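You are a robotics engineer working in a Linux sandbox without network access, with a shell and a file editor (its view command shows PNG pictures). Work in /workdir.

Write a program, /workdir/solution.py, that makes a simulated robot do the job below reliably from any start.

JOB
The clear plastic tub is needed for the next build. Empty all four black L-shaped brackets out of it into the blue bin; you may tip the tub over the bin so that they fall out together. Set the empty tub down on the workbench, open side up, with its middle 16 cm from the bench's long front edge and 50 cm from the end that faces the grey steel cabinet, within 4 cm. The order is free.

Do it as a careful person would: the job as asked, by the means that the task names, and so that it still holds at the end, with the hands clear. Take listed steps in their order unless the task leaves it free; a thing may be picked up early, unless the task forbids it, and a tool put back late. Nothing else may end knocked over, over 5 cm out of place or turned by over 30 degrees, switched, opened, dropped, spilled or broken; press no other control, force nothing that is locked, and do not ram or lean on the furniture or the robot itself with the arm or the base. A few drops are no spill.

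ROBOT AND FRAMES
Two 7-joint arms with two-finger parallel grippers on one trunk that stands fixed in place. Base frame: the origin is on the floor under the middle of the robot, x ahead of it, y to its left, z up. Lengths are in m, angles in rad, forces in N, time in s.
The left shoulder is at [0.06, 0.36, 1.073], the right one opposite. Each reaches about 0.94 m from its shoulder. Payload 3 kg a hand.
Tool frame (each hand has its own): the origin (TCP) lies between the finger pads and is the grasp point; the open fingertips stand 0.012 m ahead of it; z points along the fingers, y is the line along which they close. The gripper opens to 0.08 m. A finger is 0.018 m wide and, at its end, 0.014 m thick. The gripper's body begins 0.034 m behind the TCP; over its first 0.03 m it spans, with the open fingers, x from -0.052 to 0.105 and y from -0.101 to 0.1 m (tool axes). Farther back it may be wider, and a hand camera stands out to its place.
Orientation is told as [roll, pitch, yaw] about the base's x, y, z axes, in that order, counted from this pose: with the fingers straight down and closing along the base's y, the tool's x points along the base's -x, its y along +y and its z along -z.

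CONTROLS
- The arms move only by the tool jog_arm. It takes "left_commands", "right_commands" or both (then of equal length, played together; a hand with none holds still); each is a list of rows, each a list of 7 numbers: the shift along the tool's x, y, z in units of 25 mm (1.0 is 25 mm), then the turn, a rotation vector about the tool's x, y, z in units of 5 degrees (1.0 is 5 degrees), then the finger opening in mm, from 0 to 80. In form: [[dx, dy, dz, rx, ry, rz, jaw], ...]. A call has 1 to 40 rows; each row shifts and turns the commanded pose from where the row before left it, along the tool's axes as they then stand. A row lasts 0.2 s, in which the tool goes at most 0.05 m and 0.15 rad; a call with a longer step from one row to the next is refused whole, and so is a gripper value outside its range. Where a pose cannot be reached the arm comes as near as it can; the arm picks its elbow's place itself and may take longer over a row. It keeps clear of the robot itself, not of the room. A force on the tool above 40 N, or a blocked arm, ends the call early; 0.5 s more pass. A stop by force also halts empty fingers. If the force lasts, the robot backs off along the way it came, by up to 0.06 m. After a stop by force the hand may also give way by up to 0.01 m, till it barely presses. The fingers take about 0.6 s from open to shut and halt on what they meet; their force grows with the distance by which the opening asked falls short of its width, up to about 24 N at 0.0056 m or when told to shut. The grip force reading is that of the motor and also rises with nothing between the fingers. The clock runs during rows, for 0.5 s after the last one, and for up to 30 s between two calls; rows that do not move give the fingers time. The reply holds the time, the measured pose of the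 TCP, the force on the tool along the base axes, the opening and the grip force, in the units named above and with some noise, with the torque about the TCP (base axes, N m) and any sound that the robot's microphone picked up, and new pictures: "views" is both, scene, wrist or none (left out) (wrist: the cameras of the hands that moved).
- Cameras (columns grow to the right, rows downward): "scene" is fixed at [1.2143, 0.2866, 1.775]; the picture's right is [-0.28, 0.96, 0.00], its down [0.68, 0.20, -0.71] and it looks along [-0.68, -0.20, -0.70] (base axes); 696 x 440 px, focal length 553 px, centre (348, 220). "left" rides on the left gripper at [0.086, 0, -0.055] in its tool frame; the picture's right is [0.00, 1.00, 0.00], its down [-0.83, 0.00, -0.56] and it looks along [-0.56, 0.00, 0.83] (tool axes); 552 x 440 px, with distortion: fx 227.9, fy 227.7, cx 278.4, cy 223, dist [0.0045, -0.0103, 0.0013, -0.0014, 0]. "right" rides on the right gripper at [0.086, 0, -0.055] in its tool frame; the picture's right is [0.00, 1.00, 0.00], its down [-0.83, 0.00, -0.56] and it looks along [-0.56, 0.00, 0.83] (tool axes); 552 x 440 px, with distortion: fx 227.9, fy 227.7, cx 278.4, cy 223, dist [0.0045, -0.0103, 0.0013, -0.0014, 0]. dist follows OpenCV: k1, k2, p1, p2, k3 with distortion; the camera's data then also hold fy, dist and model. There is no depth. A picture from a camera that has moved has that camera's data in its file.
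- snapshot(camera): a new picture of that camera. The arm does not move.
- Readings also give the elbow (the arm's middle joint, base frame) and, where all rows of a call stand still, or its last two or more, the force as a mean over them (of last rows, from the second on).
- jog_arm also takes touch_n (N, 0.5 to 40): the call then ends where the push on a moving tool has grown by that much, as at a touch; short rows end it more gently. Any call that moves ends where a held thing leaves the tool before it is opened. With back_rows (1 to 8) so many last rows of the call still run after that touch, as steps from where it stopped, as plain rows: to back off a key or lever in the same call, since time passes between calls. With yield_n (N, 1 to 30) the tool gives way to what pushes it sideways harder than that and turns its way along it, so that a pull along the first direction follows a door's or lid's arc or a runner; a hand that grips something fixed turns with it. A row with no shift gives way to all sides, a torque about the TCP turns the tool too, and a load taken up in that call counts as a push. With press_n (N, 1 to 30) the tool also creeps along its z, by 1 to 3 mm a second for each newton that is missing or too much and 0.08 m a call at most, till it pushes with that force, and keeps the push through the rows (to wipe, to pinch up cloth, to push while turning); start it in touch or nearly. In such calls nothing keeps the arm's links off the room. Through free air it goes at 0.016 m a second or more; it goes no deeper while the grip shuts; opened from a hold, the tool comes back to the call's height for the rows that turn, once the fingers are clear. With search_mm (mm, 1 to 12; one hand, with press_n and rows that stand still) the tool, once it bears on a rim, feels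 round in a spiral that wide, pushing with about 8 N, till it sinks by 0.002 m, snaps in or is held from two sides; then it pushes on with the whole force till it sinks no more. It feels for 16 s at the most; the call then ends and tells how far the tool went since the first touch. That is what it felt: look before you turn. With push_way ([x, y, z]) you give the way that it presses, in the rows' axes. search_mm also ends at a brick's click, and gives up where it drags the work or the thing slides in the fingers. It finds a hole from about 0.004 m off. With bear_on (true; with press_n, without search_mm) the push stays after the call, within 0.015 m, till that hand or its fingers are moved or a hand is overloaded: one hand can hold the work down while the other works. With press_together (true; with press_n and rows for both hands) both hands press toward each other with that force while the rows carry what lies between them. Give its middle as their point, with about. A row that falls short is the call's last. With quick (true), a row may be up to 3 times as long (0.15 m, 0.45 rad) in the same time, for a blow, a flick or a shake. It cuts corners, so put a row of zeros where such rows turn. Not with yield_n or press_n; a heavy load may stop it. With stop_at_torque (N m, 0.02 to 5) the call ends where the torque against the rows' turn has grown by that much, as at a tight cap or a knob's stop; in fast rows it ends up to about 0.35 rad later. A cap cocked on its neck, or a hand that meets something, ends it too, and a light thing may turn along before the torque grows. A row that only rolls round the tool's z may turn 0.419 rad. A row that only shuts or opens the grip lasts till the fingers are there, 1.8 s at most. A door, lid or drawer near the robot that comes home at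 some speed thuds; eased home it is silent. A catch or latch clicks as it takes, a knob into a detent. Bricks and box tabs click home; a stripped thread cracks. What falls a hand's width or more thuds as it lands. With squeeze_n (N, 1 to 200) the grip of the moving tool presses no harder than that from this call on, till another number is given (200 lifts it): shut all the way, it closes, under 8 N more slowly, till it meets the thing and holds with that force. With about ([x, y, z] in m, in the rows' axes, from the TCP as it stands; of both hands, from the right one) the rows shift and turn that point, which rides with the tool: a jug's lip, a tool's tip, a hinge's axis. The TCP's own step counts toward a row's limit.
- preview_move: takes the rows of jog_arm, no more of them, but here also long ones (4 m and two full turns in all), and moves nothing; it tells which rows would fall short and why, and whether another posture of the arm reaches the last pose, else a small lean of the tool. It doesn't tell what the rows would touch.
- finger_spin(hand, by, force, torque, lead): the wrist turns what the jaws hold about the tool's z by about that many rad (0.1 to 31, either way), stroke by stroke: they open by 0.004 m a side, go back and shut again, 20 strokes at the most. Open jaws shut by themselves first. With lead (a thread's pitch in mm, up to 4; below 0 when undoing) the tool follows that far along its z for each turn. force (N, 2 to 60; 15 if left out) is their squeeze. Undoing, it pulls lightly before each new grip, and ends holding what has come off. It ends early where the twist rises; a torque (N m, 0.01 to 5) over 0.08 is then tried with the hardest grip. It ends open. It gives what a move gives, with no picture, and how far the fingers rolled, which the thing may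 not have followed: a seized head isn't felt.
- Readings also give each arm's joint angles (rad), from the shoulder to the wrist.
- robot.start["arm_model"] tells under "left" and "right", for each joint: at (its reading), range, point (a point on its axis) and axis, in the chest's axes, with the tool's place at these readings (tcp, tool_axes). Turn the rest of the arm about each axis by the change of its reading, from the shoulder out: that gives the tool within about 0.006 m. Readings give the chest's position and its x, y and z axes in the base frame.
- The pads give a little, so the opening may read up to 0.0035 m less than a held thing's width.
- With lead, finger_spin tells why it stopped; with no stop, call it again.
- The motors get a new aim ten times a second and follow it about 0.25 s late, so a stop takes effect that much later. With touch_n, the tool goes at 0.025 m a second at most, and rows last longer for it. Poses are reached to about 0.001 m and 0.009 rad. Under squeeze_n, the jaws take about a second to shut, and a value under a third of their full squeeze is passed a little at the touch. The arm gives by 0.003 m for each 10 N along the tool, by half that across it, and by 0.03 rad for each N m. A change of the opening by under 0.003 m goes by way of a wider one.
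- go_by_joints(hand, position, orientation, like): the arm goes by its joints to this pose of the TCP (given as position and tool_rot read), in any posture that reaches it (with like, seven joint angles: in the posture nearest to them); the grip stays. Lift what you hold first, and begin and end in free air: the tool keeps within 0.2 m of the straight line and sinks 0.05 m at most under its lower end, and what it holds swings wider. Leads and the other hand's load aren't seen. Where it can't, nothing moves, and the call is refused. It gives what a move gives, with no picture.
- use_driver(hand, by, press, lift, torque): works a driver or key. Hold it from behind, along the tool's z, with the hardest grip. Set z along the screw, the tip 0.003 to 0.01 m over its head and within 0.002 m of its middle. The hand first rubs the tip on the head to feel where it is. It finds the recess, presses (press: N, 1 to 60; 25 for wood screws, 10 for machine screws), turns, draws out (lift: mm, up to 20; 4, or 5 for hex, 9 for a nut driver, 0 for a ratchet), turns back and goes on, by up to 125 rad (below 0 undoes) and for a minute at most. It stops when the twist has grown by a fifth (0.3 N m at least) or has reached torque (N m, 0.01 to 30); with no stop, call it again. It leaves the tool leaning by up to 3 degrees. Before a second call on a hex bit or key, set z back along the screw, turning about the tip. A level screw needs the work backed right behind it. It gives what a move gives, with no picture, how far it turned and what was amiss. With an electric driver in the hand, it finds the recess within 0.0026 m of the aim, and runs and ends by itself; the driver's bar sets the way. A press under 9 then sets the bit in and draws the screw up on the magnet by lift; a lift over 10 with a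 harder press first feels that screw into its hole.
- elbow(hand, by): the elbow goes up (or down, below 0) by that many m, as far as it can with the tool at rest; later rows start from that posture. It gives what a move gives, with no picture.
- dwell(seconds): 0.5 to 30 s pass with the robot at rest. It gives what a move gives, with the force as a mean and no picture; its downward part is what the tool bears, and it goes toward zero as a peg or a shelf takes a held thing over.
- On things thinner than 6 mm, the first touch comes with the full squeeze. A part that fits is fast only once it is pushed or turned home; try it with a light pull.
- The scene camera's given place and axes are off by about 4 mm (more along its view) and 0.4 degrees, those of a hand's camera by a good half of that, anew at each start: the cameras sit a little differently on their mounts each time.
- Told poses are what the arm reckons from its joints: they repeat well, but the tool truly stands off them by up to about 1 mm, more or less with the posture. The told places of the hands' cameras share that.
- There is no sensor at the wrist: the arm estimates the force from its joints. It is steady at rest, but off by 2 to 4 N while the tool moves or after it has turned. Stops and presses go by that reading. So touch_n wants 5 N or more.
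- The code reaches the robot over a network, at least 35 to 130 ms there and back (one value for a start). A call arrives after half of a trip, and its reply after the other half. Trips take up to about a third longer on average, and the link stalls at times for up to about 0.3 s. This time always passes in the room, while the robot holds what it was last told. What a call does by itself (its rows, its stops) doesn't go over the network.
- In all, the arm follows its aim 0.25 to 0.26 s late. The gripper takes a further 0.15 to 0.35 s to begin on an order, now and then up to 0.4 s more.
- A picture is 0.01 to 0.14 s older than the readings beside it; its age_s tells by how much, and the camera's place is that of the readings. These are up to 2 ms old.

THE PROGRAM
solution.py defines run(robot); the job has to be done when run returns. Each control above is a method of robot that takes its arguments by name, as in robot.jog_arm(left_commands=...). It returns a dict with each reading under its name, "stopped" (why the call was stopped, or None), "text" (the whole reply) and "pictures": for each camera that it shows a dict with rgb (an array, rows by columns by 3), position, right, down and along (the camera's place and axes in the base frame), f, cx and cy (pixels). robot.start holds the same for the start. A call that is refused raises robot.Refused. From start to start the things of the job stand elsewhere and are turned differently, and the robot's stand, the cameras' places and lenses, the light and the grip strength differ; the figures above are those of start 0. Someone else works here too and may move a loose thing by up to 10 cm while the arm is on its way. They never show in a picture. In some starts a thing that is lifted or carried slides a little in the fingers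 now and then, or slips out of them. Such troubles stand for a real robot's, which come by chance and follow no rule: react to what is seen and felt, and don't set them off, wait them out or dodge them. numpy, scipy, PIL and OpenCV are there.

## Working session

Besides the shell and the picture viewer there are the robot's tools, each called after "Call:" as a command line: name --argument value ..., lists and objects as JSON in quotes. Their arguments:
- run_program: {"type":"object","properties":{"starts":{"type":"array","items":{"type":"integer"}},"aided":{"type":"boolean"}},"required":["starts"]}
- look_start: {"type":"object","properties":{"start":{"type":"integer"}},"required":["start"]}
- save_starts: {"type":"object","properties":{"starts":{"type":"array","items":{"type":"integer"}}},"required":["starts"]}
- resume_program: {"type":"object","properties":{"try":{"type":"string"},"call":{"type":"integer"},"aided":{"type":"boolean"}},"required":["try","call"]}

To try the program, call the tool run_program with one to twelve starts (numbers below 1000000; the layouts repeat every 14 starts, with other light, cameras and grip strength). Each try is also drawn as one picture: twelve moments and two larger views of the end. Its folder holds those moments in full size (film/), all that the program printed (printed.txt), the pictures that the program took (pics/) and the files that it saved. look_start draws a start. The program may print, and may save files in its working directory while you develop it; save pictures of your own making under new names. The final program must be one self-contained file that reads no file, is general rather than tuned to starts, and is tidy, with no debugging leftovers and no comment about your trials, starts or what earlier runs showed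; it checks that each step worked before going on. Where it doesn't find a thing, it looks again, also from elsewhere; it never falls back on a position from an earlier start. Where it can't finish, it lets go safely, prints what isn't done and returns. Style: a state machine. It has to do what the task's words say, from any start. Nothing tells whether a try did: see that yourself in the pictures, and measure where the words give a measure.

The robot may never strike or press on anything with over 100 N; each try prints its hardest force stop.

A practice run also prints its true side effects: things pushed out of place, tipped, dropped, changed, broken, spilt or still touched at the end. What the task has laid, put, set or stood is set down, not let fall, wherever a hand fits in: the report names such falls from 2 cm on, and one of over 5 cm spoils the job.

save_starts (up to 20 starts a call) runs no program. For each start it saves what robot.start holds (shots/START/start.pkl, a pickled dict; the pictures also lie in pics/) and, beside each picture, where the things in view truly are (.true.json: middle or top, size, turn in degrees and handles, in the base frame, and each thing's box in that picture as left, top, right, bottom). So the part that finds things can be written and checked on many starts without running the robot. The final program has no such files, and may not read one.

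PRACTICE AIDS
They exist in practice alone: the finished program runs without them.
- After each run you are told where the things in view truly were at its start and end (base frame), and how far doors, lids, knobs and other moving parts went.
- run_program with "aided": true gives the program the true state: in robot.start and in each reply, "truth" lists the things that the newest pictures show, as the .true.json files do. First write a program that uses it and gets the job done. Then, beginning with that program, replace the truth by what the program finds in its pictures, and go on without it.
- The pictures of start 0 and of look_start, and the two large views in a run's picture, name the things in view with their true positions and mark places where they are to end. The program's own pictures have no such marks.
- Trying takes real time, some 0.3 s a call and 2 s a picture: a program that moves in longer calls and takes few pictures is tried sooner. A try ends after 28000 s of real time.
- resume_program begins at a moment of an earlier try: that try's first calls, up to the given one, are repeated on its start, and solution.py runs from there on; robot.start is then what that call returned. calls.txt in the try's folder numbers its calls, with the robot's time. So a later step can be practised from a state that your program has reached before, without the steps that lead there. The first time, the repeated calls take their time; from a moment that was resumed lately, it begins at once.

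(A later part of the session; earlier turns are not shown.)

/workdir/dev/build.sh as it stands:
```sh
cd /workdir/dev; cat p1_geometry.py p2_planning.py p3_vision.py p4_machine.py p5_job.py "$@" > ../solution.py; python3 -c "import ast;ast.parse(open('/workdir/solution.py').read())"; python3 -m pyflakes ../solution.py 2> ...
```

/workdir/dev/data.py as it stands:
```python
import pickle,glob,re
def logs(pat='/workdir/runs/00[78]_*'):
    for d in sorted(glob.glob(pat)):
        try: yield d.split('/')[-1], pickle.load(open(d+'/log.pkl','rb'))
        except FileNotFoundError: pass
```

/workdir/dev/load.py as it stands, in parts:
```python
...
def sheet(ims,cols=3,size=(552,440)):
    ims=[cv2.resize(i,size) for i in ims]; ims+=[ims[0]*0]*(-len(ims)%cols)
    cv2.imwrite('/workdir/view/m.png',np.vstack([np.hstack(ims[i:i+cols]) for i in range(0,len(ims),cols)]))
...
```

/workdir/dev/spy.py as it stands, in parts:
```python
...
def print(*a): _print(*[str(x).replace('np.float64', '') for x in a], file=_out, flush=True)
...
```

```bash
cd /workdir/dev; cat p5_job.py
```

```text
# ---------------------------------------------------------------- the job

Hold = namedtuple("Hold", "pose width rim_slope")


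class Job:
    """A state machine: each state is a method that does one step, checks it and returns the next."""

    MAX_STEPS, MAX_TROUBLES = 120, 10
    MAX_SLIDE = 0.012

    def __init__(self, robot):
        self.robot, self.world = robot, World()
        self.failures = (Trouble, robot.Refused, ValueError)
        readings = dict(robot.start)
        self.left, self.right = (Arm(robot, side, readings) for side in ("left", "right"))
        self.arm, self.helper = self.left, self.right
        self.first_scene = View(robot.start["pictures"]["scene"])
        self.pinch = None           # the working hand's pose in the tub's frame
        self.hold = None            # how things were as the fingers closed
        self.bad_grasps = []        # tool poses of grasps that failed
        self.path = None            # tool poses that one state plans for the next
        self.way_back = []          # tool poses that lead from a tipped tub to an upright one
        self.bin_seen = None        # the bin as the helper's camera saw it before the grasp
        self.bin_confirmed = False  # found again at the same place, with the tub in hand
        self.loaded = True
        self.inspected = False      # brackets were seen in the bin, with nothing moved since
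        self.tolerance = 0.02       # on the tub's place
        self.troubles = 0
        self.done = False

    def run(self):
        state = self.find_bench
        for _ in range(self.MAX_STEPS):
            try:
                state = state()
            except self.failures as trouble:
                print("Trouble:", trouble)
                self.troubles += 1
                state = self.recover if self.troubles <= self.MAX_TROUBLES else None
            if state is None:
                break
        if self.done:
            print("Done: the tub is emptied into the bin and stands at its place; no bracket shows on the bench.")
        else:
            self.give_up()

    # ------------------------------------------------------------ helpers

    def work_with(self, arm):
        """Makes this arm the working one and takes the other out of its way."""
        self.arm, self.helper = (arm, self.left if arm is self.right else self.right)
        self.helper.park()

    def arms_by_distance(self, spot):
        return sorted((self.left, self.right), key=lambda arm: np.linalg.norm(arm.chain.shoulder - spot))

    def plan_for_first_able(self, arms, planner, *details):
        """A path for the first of the arms that has one; that arm becomes the working one."""
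        for arm in arms:
            self.work_with(arm)
            plan = arm.choose(planner(*arm.state, self.world, *details))
            if plan:
                return plan[1]
        return None

    def look_at(self, spot, height=0.40):
        """A view from above the spot, or None where neither hand gets there.

        The nearer hand looks, unless its camera overexposes and the other hand gets there too."""
        spot = np.array([*spot[:2], BENCH_Z])
        arms = sorted(self.arms_by_distance(spot), key=lambda arm: arm.dazzled)
        path = self.plan_for_first_able(arms, plan_looks, spot, height)
        if path is None:
            return None
        self.arm.move(path, step=0.035)
        return self.arm.view()

    def scene(self):
        return View(self.robot.snapshot(camera="scene")["pictures"]["scene"])

    def note_tub(self, view, tub):
        self.world.tub = tub
        self.world.in_tub = parts_in_tub(view, tub, self.world)
        self.loaded = len(self.world.in_tub) > 0

    def note_strays(self, views):
        self.world.strays = [stray for view in views for stray in parts_on_bench(view, self.world)]

    def tub_in_place(self):
        tub = self.world.tub
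        return tub is not None and np.linalg.norm(tub[:3, 3] - self.world.goal) < self.tolerance

    def watch_bin(self):
        """The bin's pose to the helper's camera, or None if it is not about where it was."""
        fit = BIN_SHAPE.fit(self.world.bin, [self.helper.view()], FROM_NEAR)
        return fit.pose if fit.share > 0.45 and apart(fit.pose, self.world.bin) < 0.028 else None

    def bin_may_have_moved(self):
        seen = self.watch_bin()
        return seen is None or self.bin_seen is None or apart(seen, self.bin_seen) > 0.008

    def held_by_rim(self):
        """The pads sink deeper into the rim alone than into the wall, so the opening reads less."""
        return self.arm.width < self.hold.width - 0.00025

    def slide(self):
        """How far the tub has slid along the fingers since they closed."""
        slope = rim_slope(self.arm.view(), self.arm.pose, self.pinch)
        if slope is None or self.hold.rim_slope is None:
            return PINCH_DEPTH if self.held_by_rim() else 0.0
        return max(0.0, (CAMERA_IN_TOOL[2] + PINCH_DEPTH) * (1 - self.hold.rim_slope / slope))

    def turn_upright(self):
        """Takes the tipped tub back, higher than it came where the arm can."""
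        arm = self.arm
        if self.way_back:
            back = self.way_back[np.argmin([apart(arm.pose, T) for T in self.way_back]):]
            higher = [raised(T, 0.035 * min(1, (len(back) - 1 - k) / SAFE_STEP)) for k, T in enumerate(back)]
            arm.move(higher if arm.can_follow(higher) else back, turn=0.14)
            self.way_back = []

    def lower_and_release(self, target):
        """Stands the held thing on the bench by feel, lets go and rises. It may have slid down in the fingers."""
        arm = self.arm
        arm.move([raised(target, 0.06)], step=0.025)
        for touch_n in (5, 7, 8):
            above = arm.feel_down(raised(target, -0.008), touch_n) - 0.008
            if above < 0.004 or not arm.holds:
                break
        if not arm.holds or above > 0.04:
            raise Trouble("the load did not come to stand on the bench")
        arm.release()
        arm.rise()

    def leave_safely(self):
        """Gets the working hand empty and clear of the bench; a held thing goes back where it was taken."""
        arm = self.arm
        if arm.holds:
            self.turn_upright()
            arm.rise()
            path = reach_down(*arm.state, self.hold.pose)
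            arm.move(self.world.keep_over_bench(path[:SWING], self.pinch))
            self.lower_and_release(path[-1])
        else:
            self.way_back = []
            if arm.jaw == 0:
                self.world.tub = arm.pose @ inv(self.pinch)
                arm.release()
            arm.back_off()

    def give_up(self):
        for step in (self.leave_safely, self.arm.park, self.helper.park):
            try:
                step()
            except self.failures as trouble:
                print("Trouble:", trouble)
        if self.loaded:
            print("Not done: the tub is not emptied into the bin.")
        elif self.world.strays or not self.inspected:
            print("Not done: not all brackets were seen to be in the bin.")
        if not self.tub_in_place():
            print("Not done: the tub does not stand at its place.")

    # ------------------------------------------------------------ states

    def find_bench(self):
        """Looks for the bench's corner by the cabinet, from which the tub's place is measured."""
        for spot in ((0.66, -0.62), (0.72, -0.48), (0.58, -0.76), (0.66, -0.30)):
            view = self.look_at(spot)
            self.world.bench = view and find_bench(view)
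            if self.world.bench is not None:
                return self.survey
        raise Trouble("the bench's corner was not found")

    def survey(self):
        """Finds the tub and the bin: first where they were last seen, then all along the bench."""
        world = self.world
        spots = [T[:3, 3] for T in (world.tub, world.bin) if T is not None]
        spots += [(world.goal[0], y) for y in (0.17, -0.17, 0.42, -0.42, 0.0)]
        views, world.tub, bin_pose, self.inspected = [], None, None, False
        for spot in spots:
            view = self.look_at(spot)
            if view is None:
                continue
            views.append(view)
            if bin_pose is None:
                bin_pose = find_bin(views + [self.helper.view()], world.bin)
            if world.tub is None and (tub := find_tub(view, world)) is not None:
                self.note_tub(view, tub)
            if world.tub is not None and bin_pose is not None:
                world.bin = bin_pose
                self.note_strays(views)
                return self.decide
        raise Trouble(f"the {'bin' if bin_pose is None else 'tub'} was not found")

    def decide(self):
        """Picks the next part of the job from what was last seen."""
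        if self.world.strays and not self.loaded:
            return self.look_at_strays
        if self.loaded or not self.tub_in_place():
            return self.reach
        return self.finish if self.inspected else self.inspect

    def reach(self):
        """Picks the hand and the wall that suit what is to come, and looks from above that wall."""
        world = self.world
        options = []
        for arm in self.arms_by_distance(world.tub[:3, 3]):
            options += [(score, path, pinch, arm) for score, path, pinch in
                        plan_grasps(*arm.state, world, self.loaded, self.bad_grasps)]
            if any(score > LEADS_ON / 2 for score, *_ in options):
                break
        for arm in dict.fromkeys(option[3] for option in ranked(options)):
            self.work_with(arm)
            plan = arm.choose([option for option in ranked(options) if option[3] is arm])
            if plan:
                break
        else:
            raise Trouble("no hand reaches the tub")
        _, path, self.pinch, _ = plan
        if self.loaded:
            self.bin_seen = self.watch_bin()
        arm.jaw = JAW_WALL
        arm.move(path[:SWING], step=0.035)
        tub = follow_tub(arm.view(), world.tub)
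        if tub is not None:
            world.tub = tub
        return self.take

    def take(self):
        """Makes sure from close by that the tub still stands there, pinches its wall and lifts it."""
        arm, world = self.arm, self.world
        grasp = world.tub @ self.pinch
        self.bad_grasps.append(grasp)
        arm.move([raised(grasp, PINCH_DEPTH + 0.027)], step=0.025)
        if not tub_stands_at(arm.view(), world.tub, world):
            raise Trouble("the tub has moved")
        short = arm.feel_down(grasp, 6)
        if short > 0.003:
            short = arm.feel_down(grasp, 6)
        allowed = 0.006 if len(self.bad_grasps) <= 3 else 0.013     # the tub sags in a shallow pinch
        if short > allowed or not tub_stands_at(arm.view(), world.tub, world):
            raise Trouble("the fingers did not get round the tub's wall")
        arm.grip(0)
        if not 0.0012 < arm.width < 0.007:
            arm.grip(JAW_WALL)
            raise Trouble("the fingers did not close on the tub's wall")
        self.bad_grasps.pop()
        self.pinch = inv(world.tub) @ raised(grasp, short)
        self.hold = Hold(arm.pose, arm.width, rim_slope(arm.view(), arm.pose, self.pinch))
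        self.bin_confirmed = self.inspected = False
        arm.rise()
        return self.carry if self.loaded else self.put_down

    def carry(self):
        """Brings the tub to the bin; plans anew if it slides in the fingers on the way."""
        arm = self.arm
        slide = self.slide()
        if slide > self.MAX_SLIDE:
            raise Trouble("the tub has slid too far to be tipped")
        plan = arm.choose(plan_pours(*arm.state, self.pinch @ frame(np.eye(3), [0, 0, -slide]), self.world))
        if not plan:
            return self.put_down
        arm.move(plan[1][:SWING])
        self.path = plan[1][SWING:]
        return self.pour if self.slide() < slide + 0.004 else self.carry

    def pour(self):
        """Tips the tub as far as nothing leaves it, makes sure of the hold and the bin, and tips it out."""
        arm, world = self.arm, self.world
        self.way_back = list(self.path[::-1])
        arm.move(self.path[:SAFE_STEP + 1], turn=0.07)
        if self.held_by_rim() and self.slide() > self.MAX_SLIDE:
            raise Trouble("the tub has slid too far to be tipped")
        if not self.bin_confirmed and self.bin_may_have_moved():
            return self.find_bin_again
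        arm.move(self.path[SAFE_STEP + 1:], turn=0.035)
        self.turn_upright()
        self.loaded = False
        world.strays += parts_on_bench(self.helper.view(), world)
        return self.put_down

    def find_bin_again(self):
        """Turns the tub upright and looks for the bin with all three cameras."""
        self.turn_upright()
        self.arm.back_off()
        bin_pose = find_bin([self.helper.view(), self.arm.view(), self.scene()], self.world.bin)
        if bin_pose is None:
            raise Trouble("the bin is not where it was")
        self.bin_confirmed = apart(bin_pose, self.world.bin) < 0.012
        self.world.bin = bin_pose
        self.bin_seen = self.watch_bin()
        return self.carry

    def put_down(self):
        """Stands the tub on its goal or, where that will not do, within the other hand's reach."""
        arm, world = self.arm, self.world
        misses = (0.0, 0.01, 0.02, 0.028) if arm is self.arms_by_distance(world.goal)[0] else (0.0, 0.01)
        to_goal = None if self.loaded else arm.choose(plan_goal(*arm.state, self.pinch, world, misses))
        plan = to_goal or arm.choose(plan_relay(*arm.state, self.pinch, world, self.helper.state))
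        if not plan:
            self.bad_grasps.append(self.hold.pose)
            raise Trouble("there is no room for the tub with this hold")
        arm.move(plan[1][:SWING])
        self.lower_and_release(plan[1][-1])
        world.tub = plan[1][-1] @ inv(self.pinch)
        if to_goal:
            self.tolerance = max(0.02, np.linalg.norm(world.tub[:3, 3] - world.goal) + 0.005)
        else:
            world.relays.append(world.tub[:3, 3])
        view = arm.view()
        tub = follow_tub(view, world.tub)
        if tub is None:
            return self.survey
        self.note_tub(view, tub)
        return self.decide

    def look_at_strays(self):
        """Takes a close look at what seems to lie on the bench, till it finds a bracket that a hand gets at."""
        world = self.world
        spots, world.strays = [stray.mean(axis=0) for stray in world.strays], []
        for spot in spots:
            view = self.look_at(spot, 0.30)
            near = (patches_near(spot, parts_on_bench(view, world) if view else [])
                    or patches_near(spot, parts_on_bench(self.scene(), world, self.first_scene)))
            if near:
                world.strays += near
                self.path = self.plan_for_first_able(self.arms_by_distance(spot), plan_fetches, np.vstack(near))
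                if self.path is not None:
                    return self.fetch
        if not world.strays:
            return self.decide
        return None if self.tub_in_place() else self.reach

    def fetch(self):
        """Picks up a bracket that has fallen on the bench and drops it into the bin."""
        arm = self.arm
        down, to_bin = np.split(self.path, [SWING + 4])
        arm.jaw = JAW_BRACKET
        arm.move([*down[:SWING], raised(down[-1], 0.06)])
        if arm.feel_down(raised(down[-1], -0.006), 6) > 0.016:
            raise Trouble("the fingers did not get round the bracket")
        arm.grip(0)
        self.hold = Hold(arm.pose, arm.width, None)
        if not arm.holds:
            raise Trouble("the fingers missed the bracket")
        arm.move(to_bin, step=0.025)
        arm.release()
        arm.rise()
        return self.survey

    def inspect(self):
        """Looks into the bin, at the bench round it and at the tub."""
        world = self.world
        over_bin = self.look_at(world.bin[:3, 3])
        over_tub = self.look_at(world.tub[:3, 3])
        tub = over_bin and over_tub and follow_tub(over_tub, world.tub)
        if tub is None:
            return self.survey
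        self.note_tub(over_tub, tub)
        self.note_strays([over_bin, over_tub, self.helper.view()])
        self.inspected = parts_show_in_bin(over_bin, world.bin)
        if not (self.inspected or self.loaded or world.strays):
            raise Trouble("no brackets show in the bin")
        return self.decide

    def finish(self):
        """Takes both hands clear and has the scene camera look behind the bin."""
        self.arm.park()
        self.helper.park()
        self.world.strays = parts_on_bench(self.scene(), self.world, self.first_scene)
        if self.world.strays:
            return self.look_at_strays
        self.done = True
        return None

    def recover(self):
        """After any trouble: empties the hand and starts afresh from what the cameras show."""
        self.leave_safely()
        return self.find_bench if self.world.bench is None else self.survey


def run(robot):
    Job(robot).run()
```

```bash
cd /workdir/dev; ls; ls -d /workdir/tries/* 2>/dev/null | tail -8; ls /workdir; cat exp7.py opts.py; cat spy.py; cat load.py
```

```text
aided.py
bak
binview.py
brief.sh
build.sh
chk.py
d113.py
data.py
dbg.py
dbg1.py
dbg10.py
dbg11.py
dbg2.py
dbg3.py
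dbg4.py
dbg5.py
dbg6.py
dbg7.py
dbg8.py
dbg9.py
ed.py
ev1.py
ev2.py
ev3.py
ev4.py
ev5.py
ev6.py
ev7.py
evx.py
exp1.py
exp2.py
exp3.py
exp4.py
exp5.py
exp6.py
exp7.py
explore1.py
expo.py
fake.py
kin.py
last.sh
load.py
mont.py
old_p1.py
old_p2.py
opts.py
p1_geometry.py
p2_planning.py
p3_vision.py
p4_machine.py
p5_job.py
show.py
spy.py
spy_c.py
st1.py
strips.json
summ.sh
tr.py
dev
pics
runs
shots
solution.py
start0
view

# ---- resume with the start's pictures
_run = run
def run(robot):
    S = pickle.load(open('/workdir/shots/%d/start.pkl' % SHOT, 'rb'))
    class R:
        start = {**robot.start, 'pictures': S['pictures']}; Refused = robot.Refused
        def jog_arm(s, **k): return robot.jog_arm(**k)
        def preview_move(s, **k): return robot.preview_move(**k)
        def snapshot(s, **k): return robot.snapshot(**k)
    _run(R())
SHOT=20


# ======== dev logging only ========
import pickle, time
_out = open('notes.txt', 'w'); _print = print
def print(*a): _print(*[str(x).replace('np.float64', '') for x in a], file=_out, flush=True)
CHUNK = 0
class Spy:
    def __init__(s, robot): s.r = robot; s.start = robot.start; s.Refused = robot.Refused; s.T = {}; s.log = []; s.tag = ''; s.job = None; s.upd(robot.start); s.last = {}
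    def upd(s, r):
        for t in r.get('truth', []) or []: s.T[t['name']] = t
    def preview_move(s, **k): return s.r.preview_move(**k)
    def jog_arm(s, **k):
        j = s.job; key = j.arm.side + '_commands'
        if CHUNK and j.arm.holds and key in k and 'touch_n' not in k and len(k[key]) > CHUNK:
            for i in range(0, len(k[key]), CHUNK):
                r = s.jog_arm(**{**k, key: k[key][i:i + CHUNK]})
                if r['stopped']: break
            return r
        r = s.r.jog_arm(**k)
        if CHUNK and j.arm.jaw == 0:
            j.arm.readings.update(r); s.snapshot(j.arm.side); s.log.pop()
        heard = [l for l in r['text'].split('\n') if 'heard' in l]
        if (r['stopped'] and 'touch_n' not in k) or (heard and s.tag != 'pour'): print('  !! STOP', s.tag, r['stopped'], heard, 't', r['time'], 'w', r[j.arm.side + '_grip_width'], r[j.arm.side + '_position'])
        return r
    def snapshot(s, camera):
        r = s.r.snapshot(camera=camera); s.upd(r); j = s.job
        fresh = [t['name'] for t in r.get('truth', []) or []]
        s.log.append(dict(tag=s.tag, cam=camera, pic=r['pictures'][camera], truth=dict(s.T), fresh=fresh, time=j.left.readings['time'], pinch=j.pinch, holds=j.arm.holds, side=j.arm.side,
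                          est=dict(tub=j.world.tub, bin=j.world.bin, bench=j.world.bench), pose={a.side: a.pose for a in (j.left, j.right)}, width={a.side: a.width for a in (j.left, j.right)}))
        if 'clear parts tub' in fresh and j.arm.holds:
            t = s.T['clear parts tub']; E = j.arm.pose @ inv(j.pinch); c = apply(E, [[0, 0, 0.026]])[0]
            print('  held', s.tag, j.arm.readings['time'], j.arm.width, round(j.arm.pose[2, 3], 3), 'off(tool,mm)', np.round(j.arm.pose[:3, :3].T @ (np.array(t['centre']) - c) * 1000), 'tilt', t.get('tilt'), 'exp', round(np.degrees(np.arccos(min(1, E[2, 2])))))
        return r
    def errs(s):
        w = s.job.world; o = []
        for n, T, d in (('clear parts tub', w.tub, 0), ('parts bin', w.bin, 90)):
            if T is not None and n in s.T and not (d == 0 and s.job.arm.holds):
                t = s.T[n]; o.append(f"{n[-3:]} {np.round((T[:2, 3] - t['centre'][:2]) * 1000)} {np.degrees(wrap(heading(T[:3, 0]) - np.radians(t['yaw'] - d), np.pi)):.0f}")
        if w.bench is not None and s.tag == 'find_bench' and 'workbench front strip' in s.T: o.append(f"goal {np.round((w.goal[:2] - s.T['workbench front strip']['top'][:2] - [.02, -.34]) * 1000)}")
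        return ' '.join(o)
def run(robot):
    spy = Spy(robot); job = Job(spy); spy.job = job
    def wrapped(name):
        f = getattr(job, name)
        def g():
            spy.tag = name; t0 = time.process_time()
            try: return f()
            finally: print(name, job.arm.side[0], 't', job.left.readings['time'], 'cpu', round(time.process_time() - t0, 1), 'loaded' * job.loaded, 'STRAY' * len(job.world.strays), spy.errs(), *([np.round(job.pinch[:3, 3], 3), job.arm.width] if name == 'take' else []))
        setattr(job, name, g)
    for n in STATES: wrapped(n)
    f0 = job.slide
    def sl():
        v = f0(); print('  slide', round(v * 1000, 1), job.hold.rim_slope); return v
    job.slide = sl
    try: job.run()
    finally:
        pickle.dump(spy.log, open('log.pkl', 'wb'))
        print('END', job.done, 'troubles', job.troubles, 't', job.left.readings['time'])
STATES = 'find_bench survey reach take carry pour look_at_strays fetch find_bin_again put_down inspect finish recover give_up'.split()
for _f in ['p1_geometry.py','p2_planning.py','p3_vision.py']: exec(open('/workdir/dev/'+_f).read())
from data import logs
import pickle,json,time,sys
def view_of(e): return View(e['pic']) if e['cam']=='scene' else View(e['pic'],e['pose'][e['cam']],e['width'][e['cam']])
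def true_pose(e,name):
    t=e['truth'][name]; return on_bench(*t['centre'][:2],np.radians(t['yaw']-(90 if 'bin' in name else 0)))
def err(T,G,per):
    if T is None: return None
    d=(T-G)[:2,3]; return np.array([d[0]*1000,d[1]*1000,np.degrees(wrap(heading(T[:3,0])-heading(G[:3,0]),per))])
def draw(e,items,scale=1):
    v=view_of(e); im=cv2.resize(np.ascontiguousarray(e['pic']['rgb'][...,::-1]),None,fx=scale,fy=scale)
    for shape,T in items:
        if T is None: continue
        p,out,off,pix,found,due=shape.measure(T,v,0.005); hit=found&(np.abs(off)<np.maximum(0.0035,1.6*pix))
        for uv,h,d in zip(v.project(p),hit,due): cv2.circle(im,tuple(np.round((uv+.5)*scale).astype(int).tolist()),1,(0,255,0) if h else (0,0,255) if d else (255,255,0),-1)
    return im
def sheet(ims,cols=3,size=(552,440)):
    ims=[cv2.resize(i,size) for i in ims]; ims+=[ims[0]*0]*(-len(ims)%cols)
    cv2.imwrite('/workdir/view/m.png',np.vstack([np.hstack(ims[i:i+cols]) for i in range(0,len(ims),cols)]))
def all_logs(pat='/workdir/runs/00[78]_*'): return dict(logs(pat))
```

```bash
cd /workdir/runs; ls | tail -8; cat 041_start20/notes.txt; ls 041_start20 041_start20/pics; cd ../dev; cat > dbg12.py <<'E'
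from load import *
L=pickle.load(open('/workdir/runs/041_start20/log.pkl','rb'))
for i,e in enumerate(L): print(i,e['tag'],e['cam'],e['time'])
e=L[-1]
for n,t in e['truth'].items(): print(n,t.get('centre') or t.get('top'),t.get('size'),t.get('yaw'))
ims=[np.ascontiguousarray(e['pic']['rgb'][...,::-1]) for e in L if e['tag']=='look_at_strays']
sheet(ims[:4],2)
E
python3 dbg12.py
```

```text
033_start20
034_start20
035_start20
036_start20
037_start20
038_start20
039_start20
041_start20
find_bench r t 87.7 cpu 0.2 loaded  goal [1. 1.]
survey r t 106.2 cpu 2.2   tub [2. 3.] 0 bin [3. 4.] -1
inspect r t 124.9 cpu 1.6  STRAY tub [2. 3.] 0 bin [3. 4.] -1
look_at_strays r t 142.1 cpu 1.5  STRAY tub [2. 3.] 0 bin [3. 4.] -1
Not done: not all brackets were seen to be in the bin.
give_up r t 145.9 cpu 0.0  STRAY tub [2. 3.] 0 bin [3. 4.] -1
END False troubles 0 t 145.9
041_start20:
calls.txt
film
film.png
log.pkl
notes.txt
pics
printed.txt
solution.py

041_start20/pics:
071_right.json
071_right.png
076_left.json
076_left.png
077_right.json
077_right.png
083_right.json
083_right.png
088_left.json
088_left.png
093_right.json
093_right.png
094_left.json
094_left.png
099_left.json
099_left.png
100_scene.json
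100_scene.png
0 find_bench right 87.7
1 survey left 95.7
2 survey right 95.7
3 survey right 106.2
4 inspect left 116.2
5 inspect right 124.9
6 inspect left 124.9
7 look_at_strays left 135.2
8 look_at_strays scene 135.2
short camera bracket [0.636, 0.058, 0.919] [0.03, 0.03, 0.026] -45.0
parts bin [0.683, 0.014, 0.962] [0.15, 0.235, 0.125] 63.0
long camera bracket [0.751, -0.016, 0.917] [0.06, 0.03, 0.026] -146.0
tiny camera bracket [0.852, 0.036, 0.912] [0.025, 0.03, 0.026] -26.0
medium camera bracket [0.686, 0.043, 0.919] [0.05, 0.03, 0.026] 26.0
clear parts tub [0.709, -0.221, 0.926] [0.2, 0.145, 0.052] -15.0
workbench front strip [0.69, 0.12, 0.9] [1.24, 0.26] -90.0
bench scale tare button [0.879, -0.655, 0.919] None None
bench scale [0.965, -0.6, 0.909] [0.17, 0.22, 0.018] -90.0
carbon motor plate [0.92, 0.1, 0.921] [0.096, 0.046, 0.002] -97.0
assembly jig [0.92, 0.1, 0.91] [0.12, 0.07, 0.02] -97.0
brushless motor [0.92, 0.29, 0.923] [0.054, 0.054, 0.046] -90.0
short red lead [0.92, -0.053, 0.916] [0.064, 0.003, 0.003] -90.0
clamped circuit board [0.92, -0.09, 0.909] [0.12, 0.07, 0.019] -90.0
shrink sleeve [0.88, -0.284, 0.904] None None
spliced lead [0.885, -0.315, 0.904] [0.156, 0.016, 0.008] -81.0
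outer jig screw [0.916, 0.064, 0.924] None None
near jig screw [0.924, 0.136, 0.924] None None
soldering iron [1.042, 0.0, 0.938] [0.185, 0.017, 0.017] 180.0
iron rest [1.075, 0.0, 0.93] [0.04, 0.12] -90.0
```

View /workdir/view/m.png

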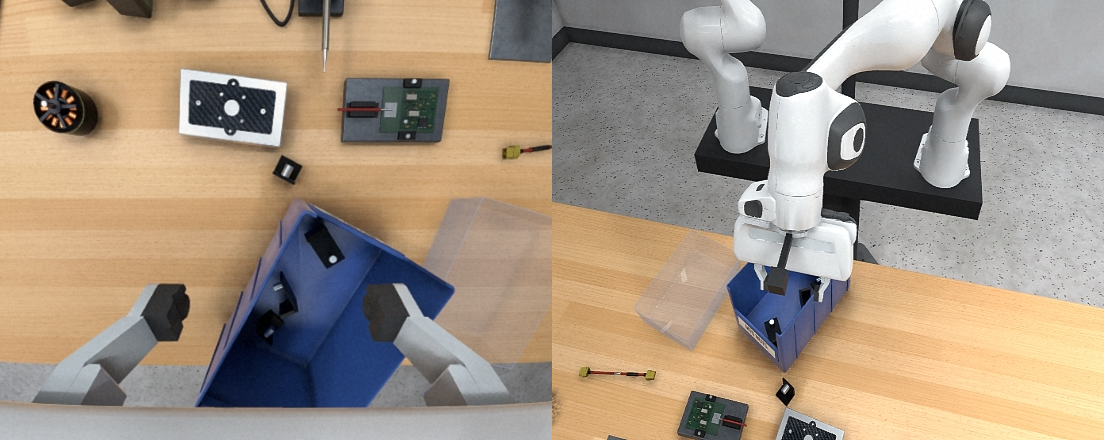

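```bash
cd /workdir/dev; (OMP_NUM_THREADS=1 timeout 550 python3 evx.py '011_*,013_*' 0 2>&1 | tail -12); awk 'length>120{print FILENAME": "FNR}' p*.py
```

```text
0 bench 24 | bin 39/2m | follow 147/1W | inbin 22 | load 126 | moved 544/4m | rim 69 | stands 136/1m | strays 85 | strays_far 37 | tub 84 | watch 67
```

```bash
cd /workdir/dev; nproc; (OMP_NUM_THREADS=1 timeout 550 python3 fake.py 0 14 2 2>&1 | tail -8)
```

```text
2
    with mp.Pool(int(sys.argv[3])) as p: res=p.map(trial,jobs,1)
                                             ~~~~~^^^^^^^^^^^^^^
    return self._map_async(func, iterable, mapstar, chunksize).get()
           ~~~~~~~~~~~~~~~~~~~~~~~~~~~~~~~~~~~~~~~~~~~~~~~~~~~~~~~^^
    raise self._value
TypeError: trial.<locals>.<lambda>() takes 1 positional argument but 2 were given
```

```bash
cd /workdir/dev; cat fake.py
```

```text
"""kinematic stand-in: the real Job logic with vision replaced by the layout"""
import sys,pickle,json,time,glob
for _f in ['p1_geometry.py','p2_planning.py','p3_vision.py','p4_machine.py','p5_job.py']: exec(open('/workdir/dev/'+_f).read())
class Fake:
    class Refused(Exception): pass
    def __init__(s,n,seed,move):
        s.start=pickle.load(open(f'/workdir/shots/{n}/start.pkl','rb')); T={}
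        for f in glob.glob(f'/workdir/shots/{n}/pics/*.true.json'):
            j=json.load(open(f)); T.update({t['name']:t for t in (j if isinstance(j,list) else j['things'])})
        rng=np.random.default_rng(seed); s.rng=rng; d=np.array([*rng.normal(0,.004,2),0])*(seed>0)
        t,b,st=T['clear parts tub'],T['parts bin'],json.load(open('strips.json'))[str(n)]
        s.tub=on_bench(*(t['centre']+d)[:2],np.radians(t['yaw'])); s.bin=on_bench(*(b['centre']+d)[:2],np.radians(b['yaw']-90)); s.bench=on_bench(st[0]-.14+d[0],st[1]-.84+d[1],0)
        s.w=World(); s.w.bench,s.w.bin=s.bench,s.bin; s.move=move
        s.ch={a:Chain(s.start,a) for a in('left','right')}; s.q={a:np.array(s.start[a+'_joint angles']) for a in s.ch}; s.held=None; s.loaded=True; s.r={}; s.takes=0; s.gap=(1,); s.log=''
    def shift(s):
        for _ in range(200):
            a=s.rng.uniform(0,7); r=s.rng.uniform(.04,.1); T=frame(rot_z(s.rng.normal(0,.3))@s.tub[:3,:3],s.tub[:3,3]+[r*np.cos(a),r*np.sin(a),0])
            if s.w.room_for_tub(T[None])[0]>.005 and s.w.depth(T[:3,3])>.07: s.tub=T; s.log+=' moved'; return
    def pose(s,a,q):
        R,p,_,_=s.ch[a].forward(q[None]); return frame(R[0],p[0])
    def go(s,a,rows,real):
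        q=s.q[a]; T=s.pose(a,q); worst=0
        for r in rows:
            T=T@frame(Rotation.from_rotvec(np.radians(np.array(r[3:6])*5)).as_matrix(),np.array(r[:3])*.025)
            q,e,_=s.ch[a].solve(q[None],T[None],6); q=q[0]; worst=max(worst,e[0])
            if real and s.held and s.held[0]==a:
                U=s.pose(a,q)@s.held[1]; s.gap=min(s.gap,(round(float(s.w.gap_to_bin_walls(U[None])[0]),3),round(float(U[2,3]),2),round(float(np.degrees(np.arccos(min(1,U[2,2]))))),bool(s.loaded))); s.loaded&=U[2,2]>-.4
                if U[2,3]<BENCH_Z-.0005 and U[2,2]>.9: break
        return q,worst
    def preview_move(s,**k):
        (a,rows),=k.items(); return {'text':'fall short'*int(s.go(a[:-9],rows,0)[1]>.004)}
    def jog_arm(s,touch_n=None,**k):
        (a,rows),=k.items(); a=a[:-9]; s.q[a],_=s.go(a,rows,1); P=s.pose(a,s.q[a]); jaw=rows[-1][6]
        if jaw==0 and not s.held: s.held=(a,inv(P)@s.tub); s.takes+=1; s.log+=' '+a[0]
        if jaw>0 and s.held and s.held[0]==a: U=P@s.held[1]; s.tub=on_bench(*U[:2,3],heading(U[:3,0])); s.held=None; s.log+=str(np.round(U[:2,3],2))
        return {a+'_position':P[:3,3],a+'_tool_rot':Rotation.from_matrix(P[:3,:3]@DOWN.T).as_euler('xyz'),a+'_joint angles':s.q[a],a+'_grip_width':jaw/1000 or .0027,'stopped':None}
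def trial(args):
    global find_bench,find_bin,find_tub,follow_tub,tub_stands_at,parts_in_tub,parts_on_bench,parts_show_in_bin,rim_slope,print
    F=Fake(*args); Arm.view=lambda a:1; n=[0]
    noisy=lambda T:frame(T[:3,:3],T[:3,3]+[*F.rng.normal(0,.002,2),0])
    find_bench=lambda v:noisy(F.bench); find_bin=lambda v,l:noisy(F.bin); find_tub=lambda v:noisy(F.tub); follow_tub=lambda v,l:noisy(F.tub)
    def tub_stands_at(*a):
        n[0]+=1
        if n[0]==F.move: F.shift(); return False
        return True
    parts_in_tub=lambda v,t,w:apply(t,[[0,0,0]]) if F.loaded else NO_POINTS; parts_on_bench=lambda v,w:[]; parts_show_in_bin=lambda v,b:True; rim_slope=lambda *a:.5
    Job.watch_bin=lambda j:j.world.bin
    def print(*a):
        if 'Done' not in a[0] and 'has moved' not in str(a[-1]): F.log+=' <'+str(a[-1])+'>'
    Job.MAX_STEPS=45; j=Job(F); j.run()
    return args,j.done,F.takes,F.gap,round(float(np.linalg.norm(F.tub[:3,3]-F.w.goal)),3),F.log
if __name__=='__main__':
    import multiprocessing as mp,collections
    a,b=int(sys.argv[1]),int(sys.argv[2]); jobs=[(n,seed,[0,1,3][seed%3]) for seed in range(a,b) for n in range(14)]
    with mp.Pool(int(sys.argv[3])) as p: res=p.map(trial,jobs,1)
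    for r in res:
        if not r[1] or r[2]>3 or r[3][0]<.01 or r[4]>.025 or '<' in r[5]: sys.stdout.write(str(r)[:330]+'\n')
    sys.stdout.write(f"{sum(r[1] for r in res)}/{len(res)} takes {collections.Counter(r[2] for r in res)} err {max(r[4] for r in res if r[1])}\n")
```

```bash
cd /workdir/dev; sed -i 's/find_tub=lambda v:/find_tub=lambda v,w:/; s/parts_on_bench=lambda v,w:/parts_on_bench=lambda v,w,e=None:/; s/Arm.view=lambda a:1;/Arm.view=lambda a:1; Job.scene=lambda j:1;/' fake.py; (OMP_NUM_THREADS=1 timeout 560 python3 fake.py 0 3 2 2>&1 | tail -8)
```

```text
((13, 0, 0), True, 2, (0.009, 0.9, 0, False), 0.006, ' l[ 0.64 -0.2 ] r[ 0.72 -0.27]')
((3, 1, 1), True, 2, (0.009, 0.92, 0, True), 0.005, ' moved l[0.6  0.22] r[ 0.66 -0.32]')
((1, 2, 3), True, 2, (0.007, 0.9, 0, False), 0.008, ' l[0.67 0.1 ] moved r[ 0.75 -0.28]')
((8, 2, 3), True, 2, (0.009, 0.92, 0, False), 0.004, ' l[0.66 0.22] moved r[ 0.71 -0.28]')
((13, 2, 3), True, 2, (0.009, 0.9, 0, False), 0.005, ' l[ 0.63 -0.2 ] moved r[ 0.71 -0.28]')
42/42 takes Counter({2: 36, 1: 4, 3: 2}) err 0.009
```

```bash
cd /workdir/dev; cat > dbg13.py <<'E'
import pickle,glob,numpy as np,collections
C=collections.Counter(); n=0
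for f in sorted(glob.glob('/workdir/runs/0[0-2]*/log.pkl')):
    try: L=pickle.load(open(f,'rb'))
    except Exception as e: continue
    first={}; moved=set(); n+=1
    for e in L:
        if not isinstance(e,dict) or 'truth' not in e: continue
        for k,t in e['truth'].items():
            p=t.get('centre') or t.get('top')
            if p is None: continue
            first.setdefault(k,p)
            if np.linalg.norm(np.subtract(p,first[k]))>0.015: moved.add(k)
    C.update(moved)
    if moved-{'clear parts tub'}-{k for k in moved if 'bracket' in k}: print(f,[k for k in moved if 'bracket' not in k])
print(n,C)
E
python3 dbg13.py; sh build.sh; grep -n "open(\|pickle\|truth\|import" ../solution.py; cp ../solution.py bak/solution_v3.py
```

```text
/workdir/runs/006_start3/log.pkl ['clear parts tub', 'battery pack']
/workdir/runs/006_start9/log.pkl ['assembly jig', 'clear parts tub', 'clamped circuit board', 'parts bin', 'short red lead', 'carbon motor plate', 'battery pack']
/workdir/runs/007_start2/log.pkl ['clear parts tub', 'battery pack']
/workdir/runs/007_start9/log.pkl ['clear parts tub', 'battery pack']
/workdir/runs/008_start16/log.pkl ['clear parts tub', 'battery pack']
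/workdir/runs/008_start17/log.pkl ['clear parts tub', 'battery pack']
/workdir/runs/011_start30/log.pkl ['clear parts tub', 'battery pack']
/workdir/runs/011_start32/log.pkl ['clear parts tub', 'parts bin']
/workdir/runs/012_start30/log.pkl ['clear parts tub', 'battery pack']
/workdir/runs/013_start29/log.pkl ['clear parts tub', 'battery pack']
/workdir/runs/013_start40/log.pkl ['clear parts tub', 'battery pack']
/workdir/runs/013_start43/log.pkl ['clear parts tub', 'battery pack']
/workdir/runs/013_start44/log.pkl ['clear parts tub', 'battery pack']
/workdir/runs/015_start41/log.pkl ['clear parts tub', 'battery pack']
/workdir/runs/017_start46/log.pkl ['clear parts tub', 'battery pack']
/workdir/runs/018_start45/log.pkl ['clear parts tub', 'battery pack']
/workdir/runs/018_start47/log.pkl ['clear parts tub', 'battery pack']
/workdir/runs/027_start557/log.pkl ['clear parts tub', 'battery pack']
/workdir/runs/028_start16/log.pkl ['clear parts tub', 'battery pack']
/workdir/runs/028_start17/log.pkl ['clear parts tub', 'battery pack']
/workdir/runs/028_start18/log.pkl ['clear parts tub', 'battery pack']
/workdir/runs/028_start23/log.pkl ['clear parts tub', 'battery pack']
76 Counter({'long camera bracket': 74, 'tiny camera bracket': 74, 'medium camera bracket': 74, 'clear parts tub': 74, 'short camera bracket': 74, 'battery pack': 21, 'parts bin': 2, 'assembly jig': 1, 'clamped circuit board': 1, 'short red lead': 1, 'carbon motor plate': 1})
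1338 ../solution.py
7:from collections import namedtuple
9:import cv2
10:import numpy as np
11:from scipy import ndimage
12:from scipy.spatial.transform import Rotation
```

```bash
cd /workdir/dev; python3 - <<'E'
import pickle,glob,json
for r in ('013_start40','028_start16'):
    L=pickle.load(open(f'/workdir/runs/{r}/log.pkl','rb'))
    print(r,sorted({tuple(e['truth']['battery pack']['centre']) for e in L if 'battery pack' in e['truth']}))
for f in glob.glob('/workdir/shots/16/pics/*.true.json'):
    j=json.load(open(f)); print(f,[t['centre'] for t in (j if isinstance(j,list) else j['things']) if 'battery' in t['name']])
E
```

```text
013_start40 [(1.14, 0.225, 0.925), (1.145, 0.085, 0.925)]
028_start16 [(1.025, 0.15, 0.925), (1.045, 0.085, 0.925)]
/workdir/shots/16/pics/000_scene.true.json []
/workdir/shots/16/pics/000_right.true.json []
/workdir/shots/16/pics/000_left.true.json []
```

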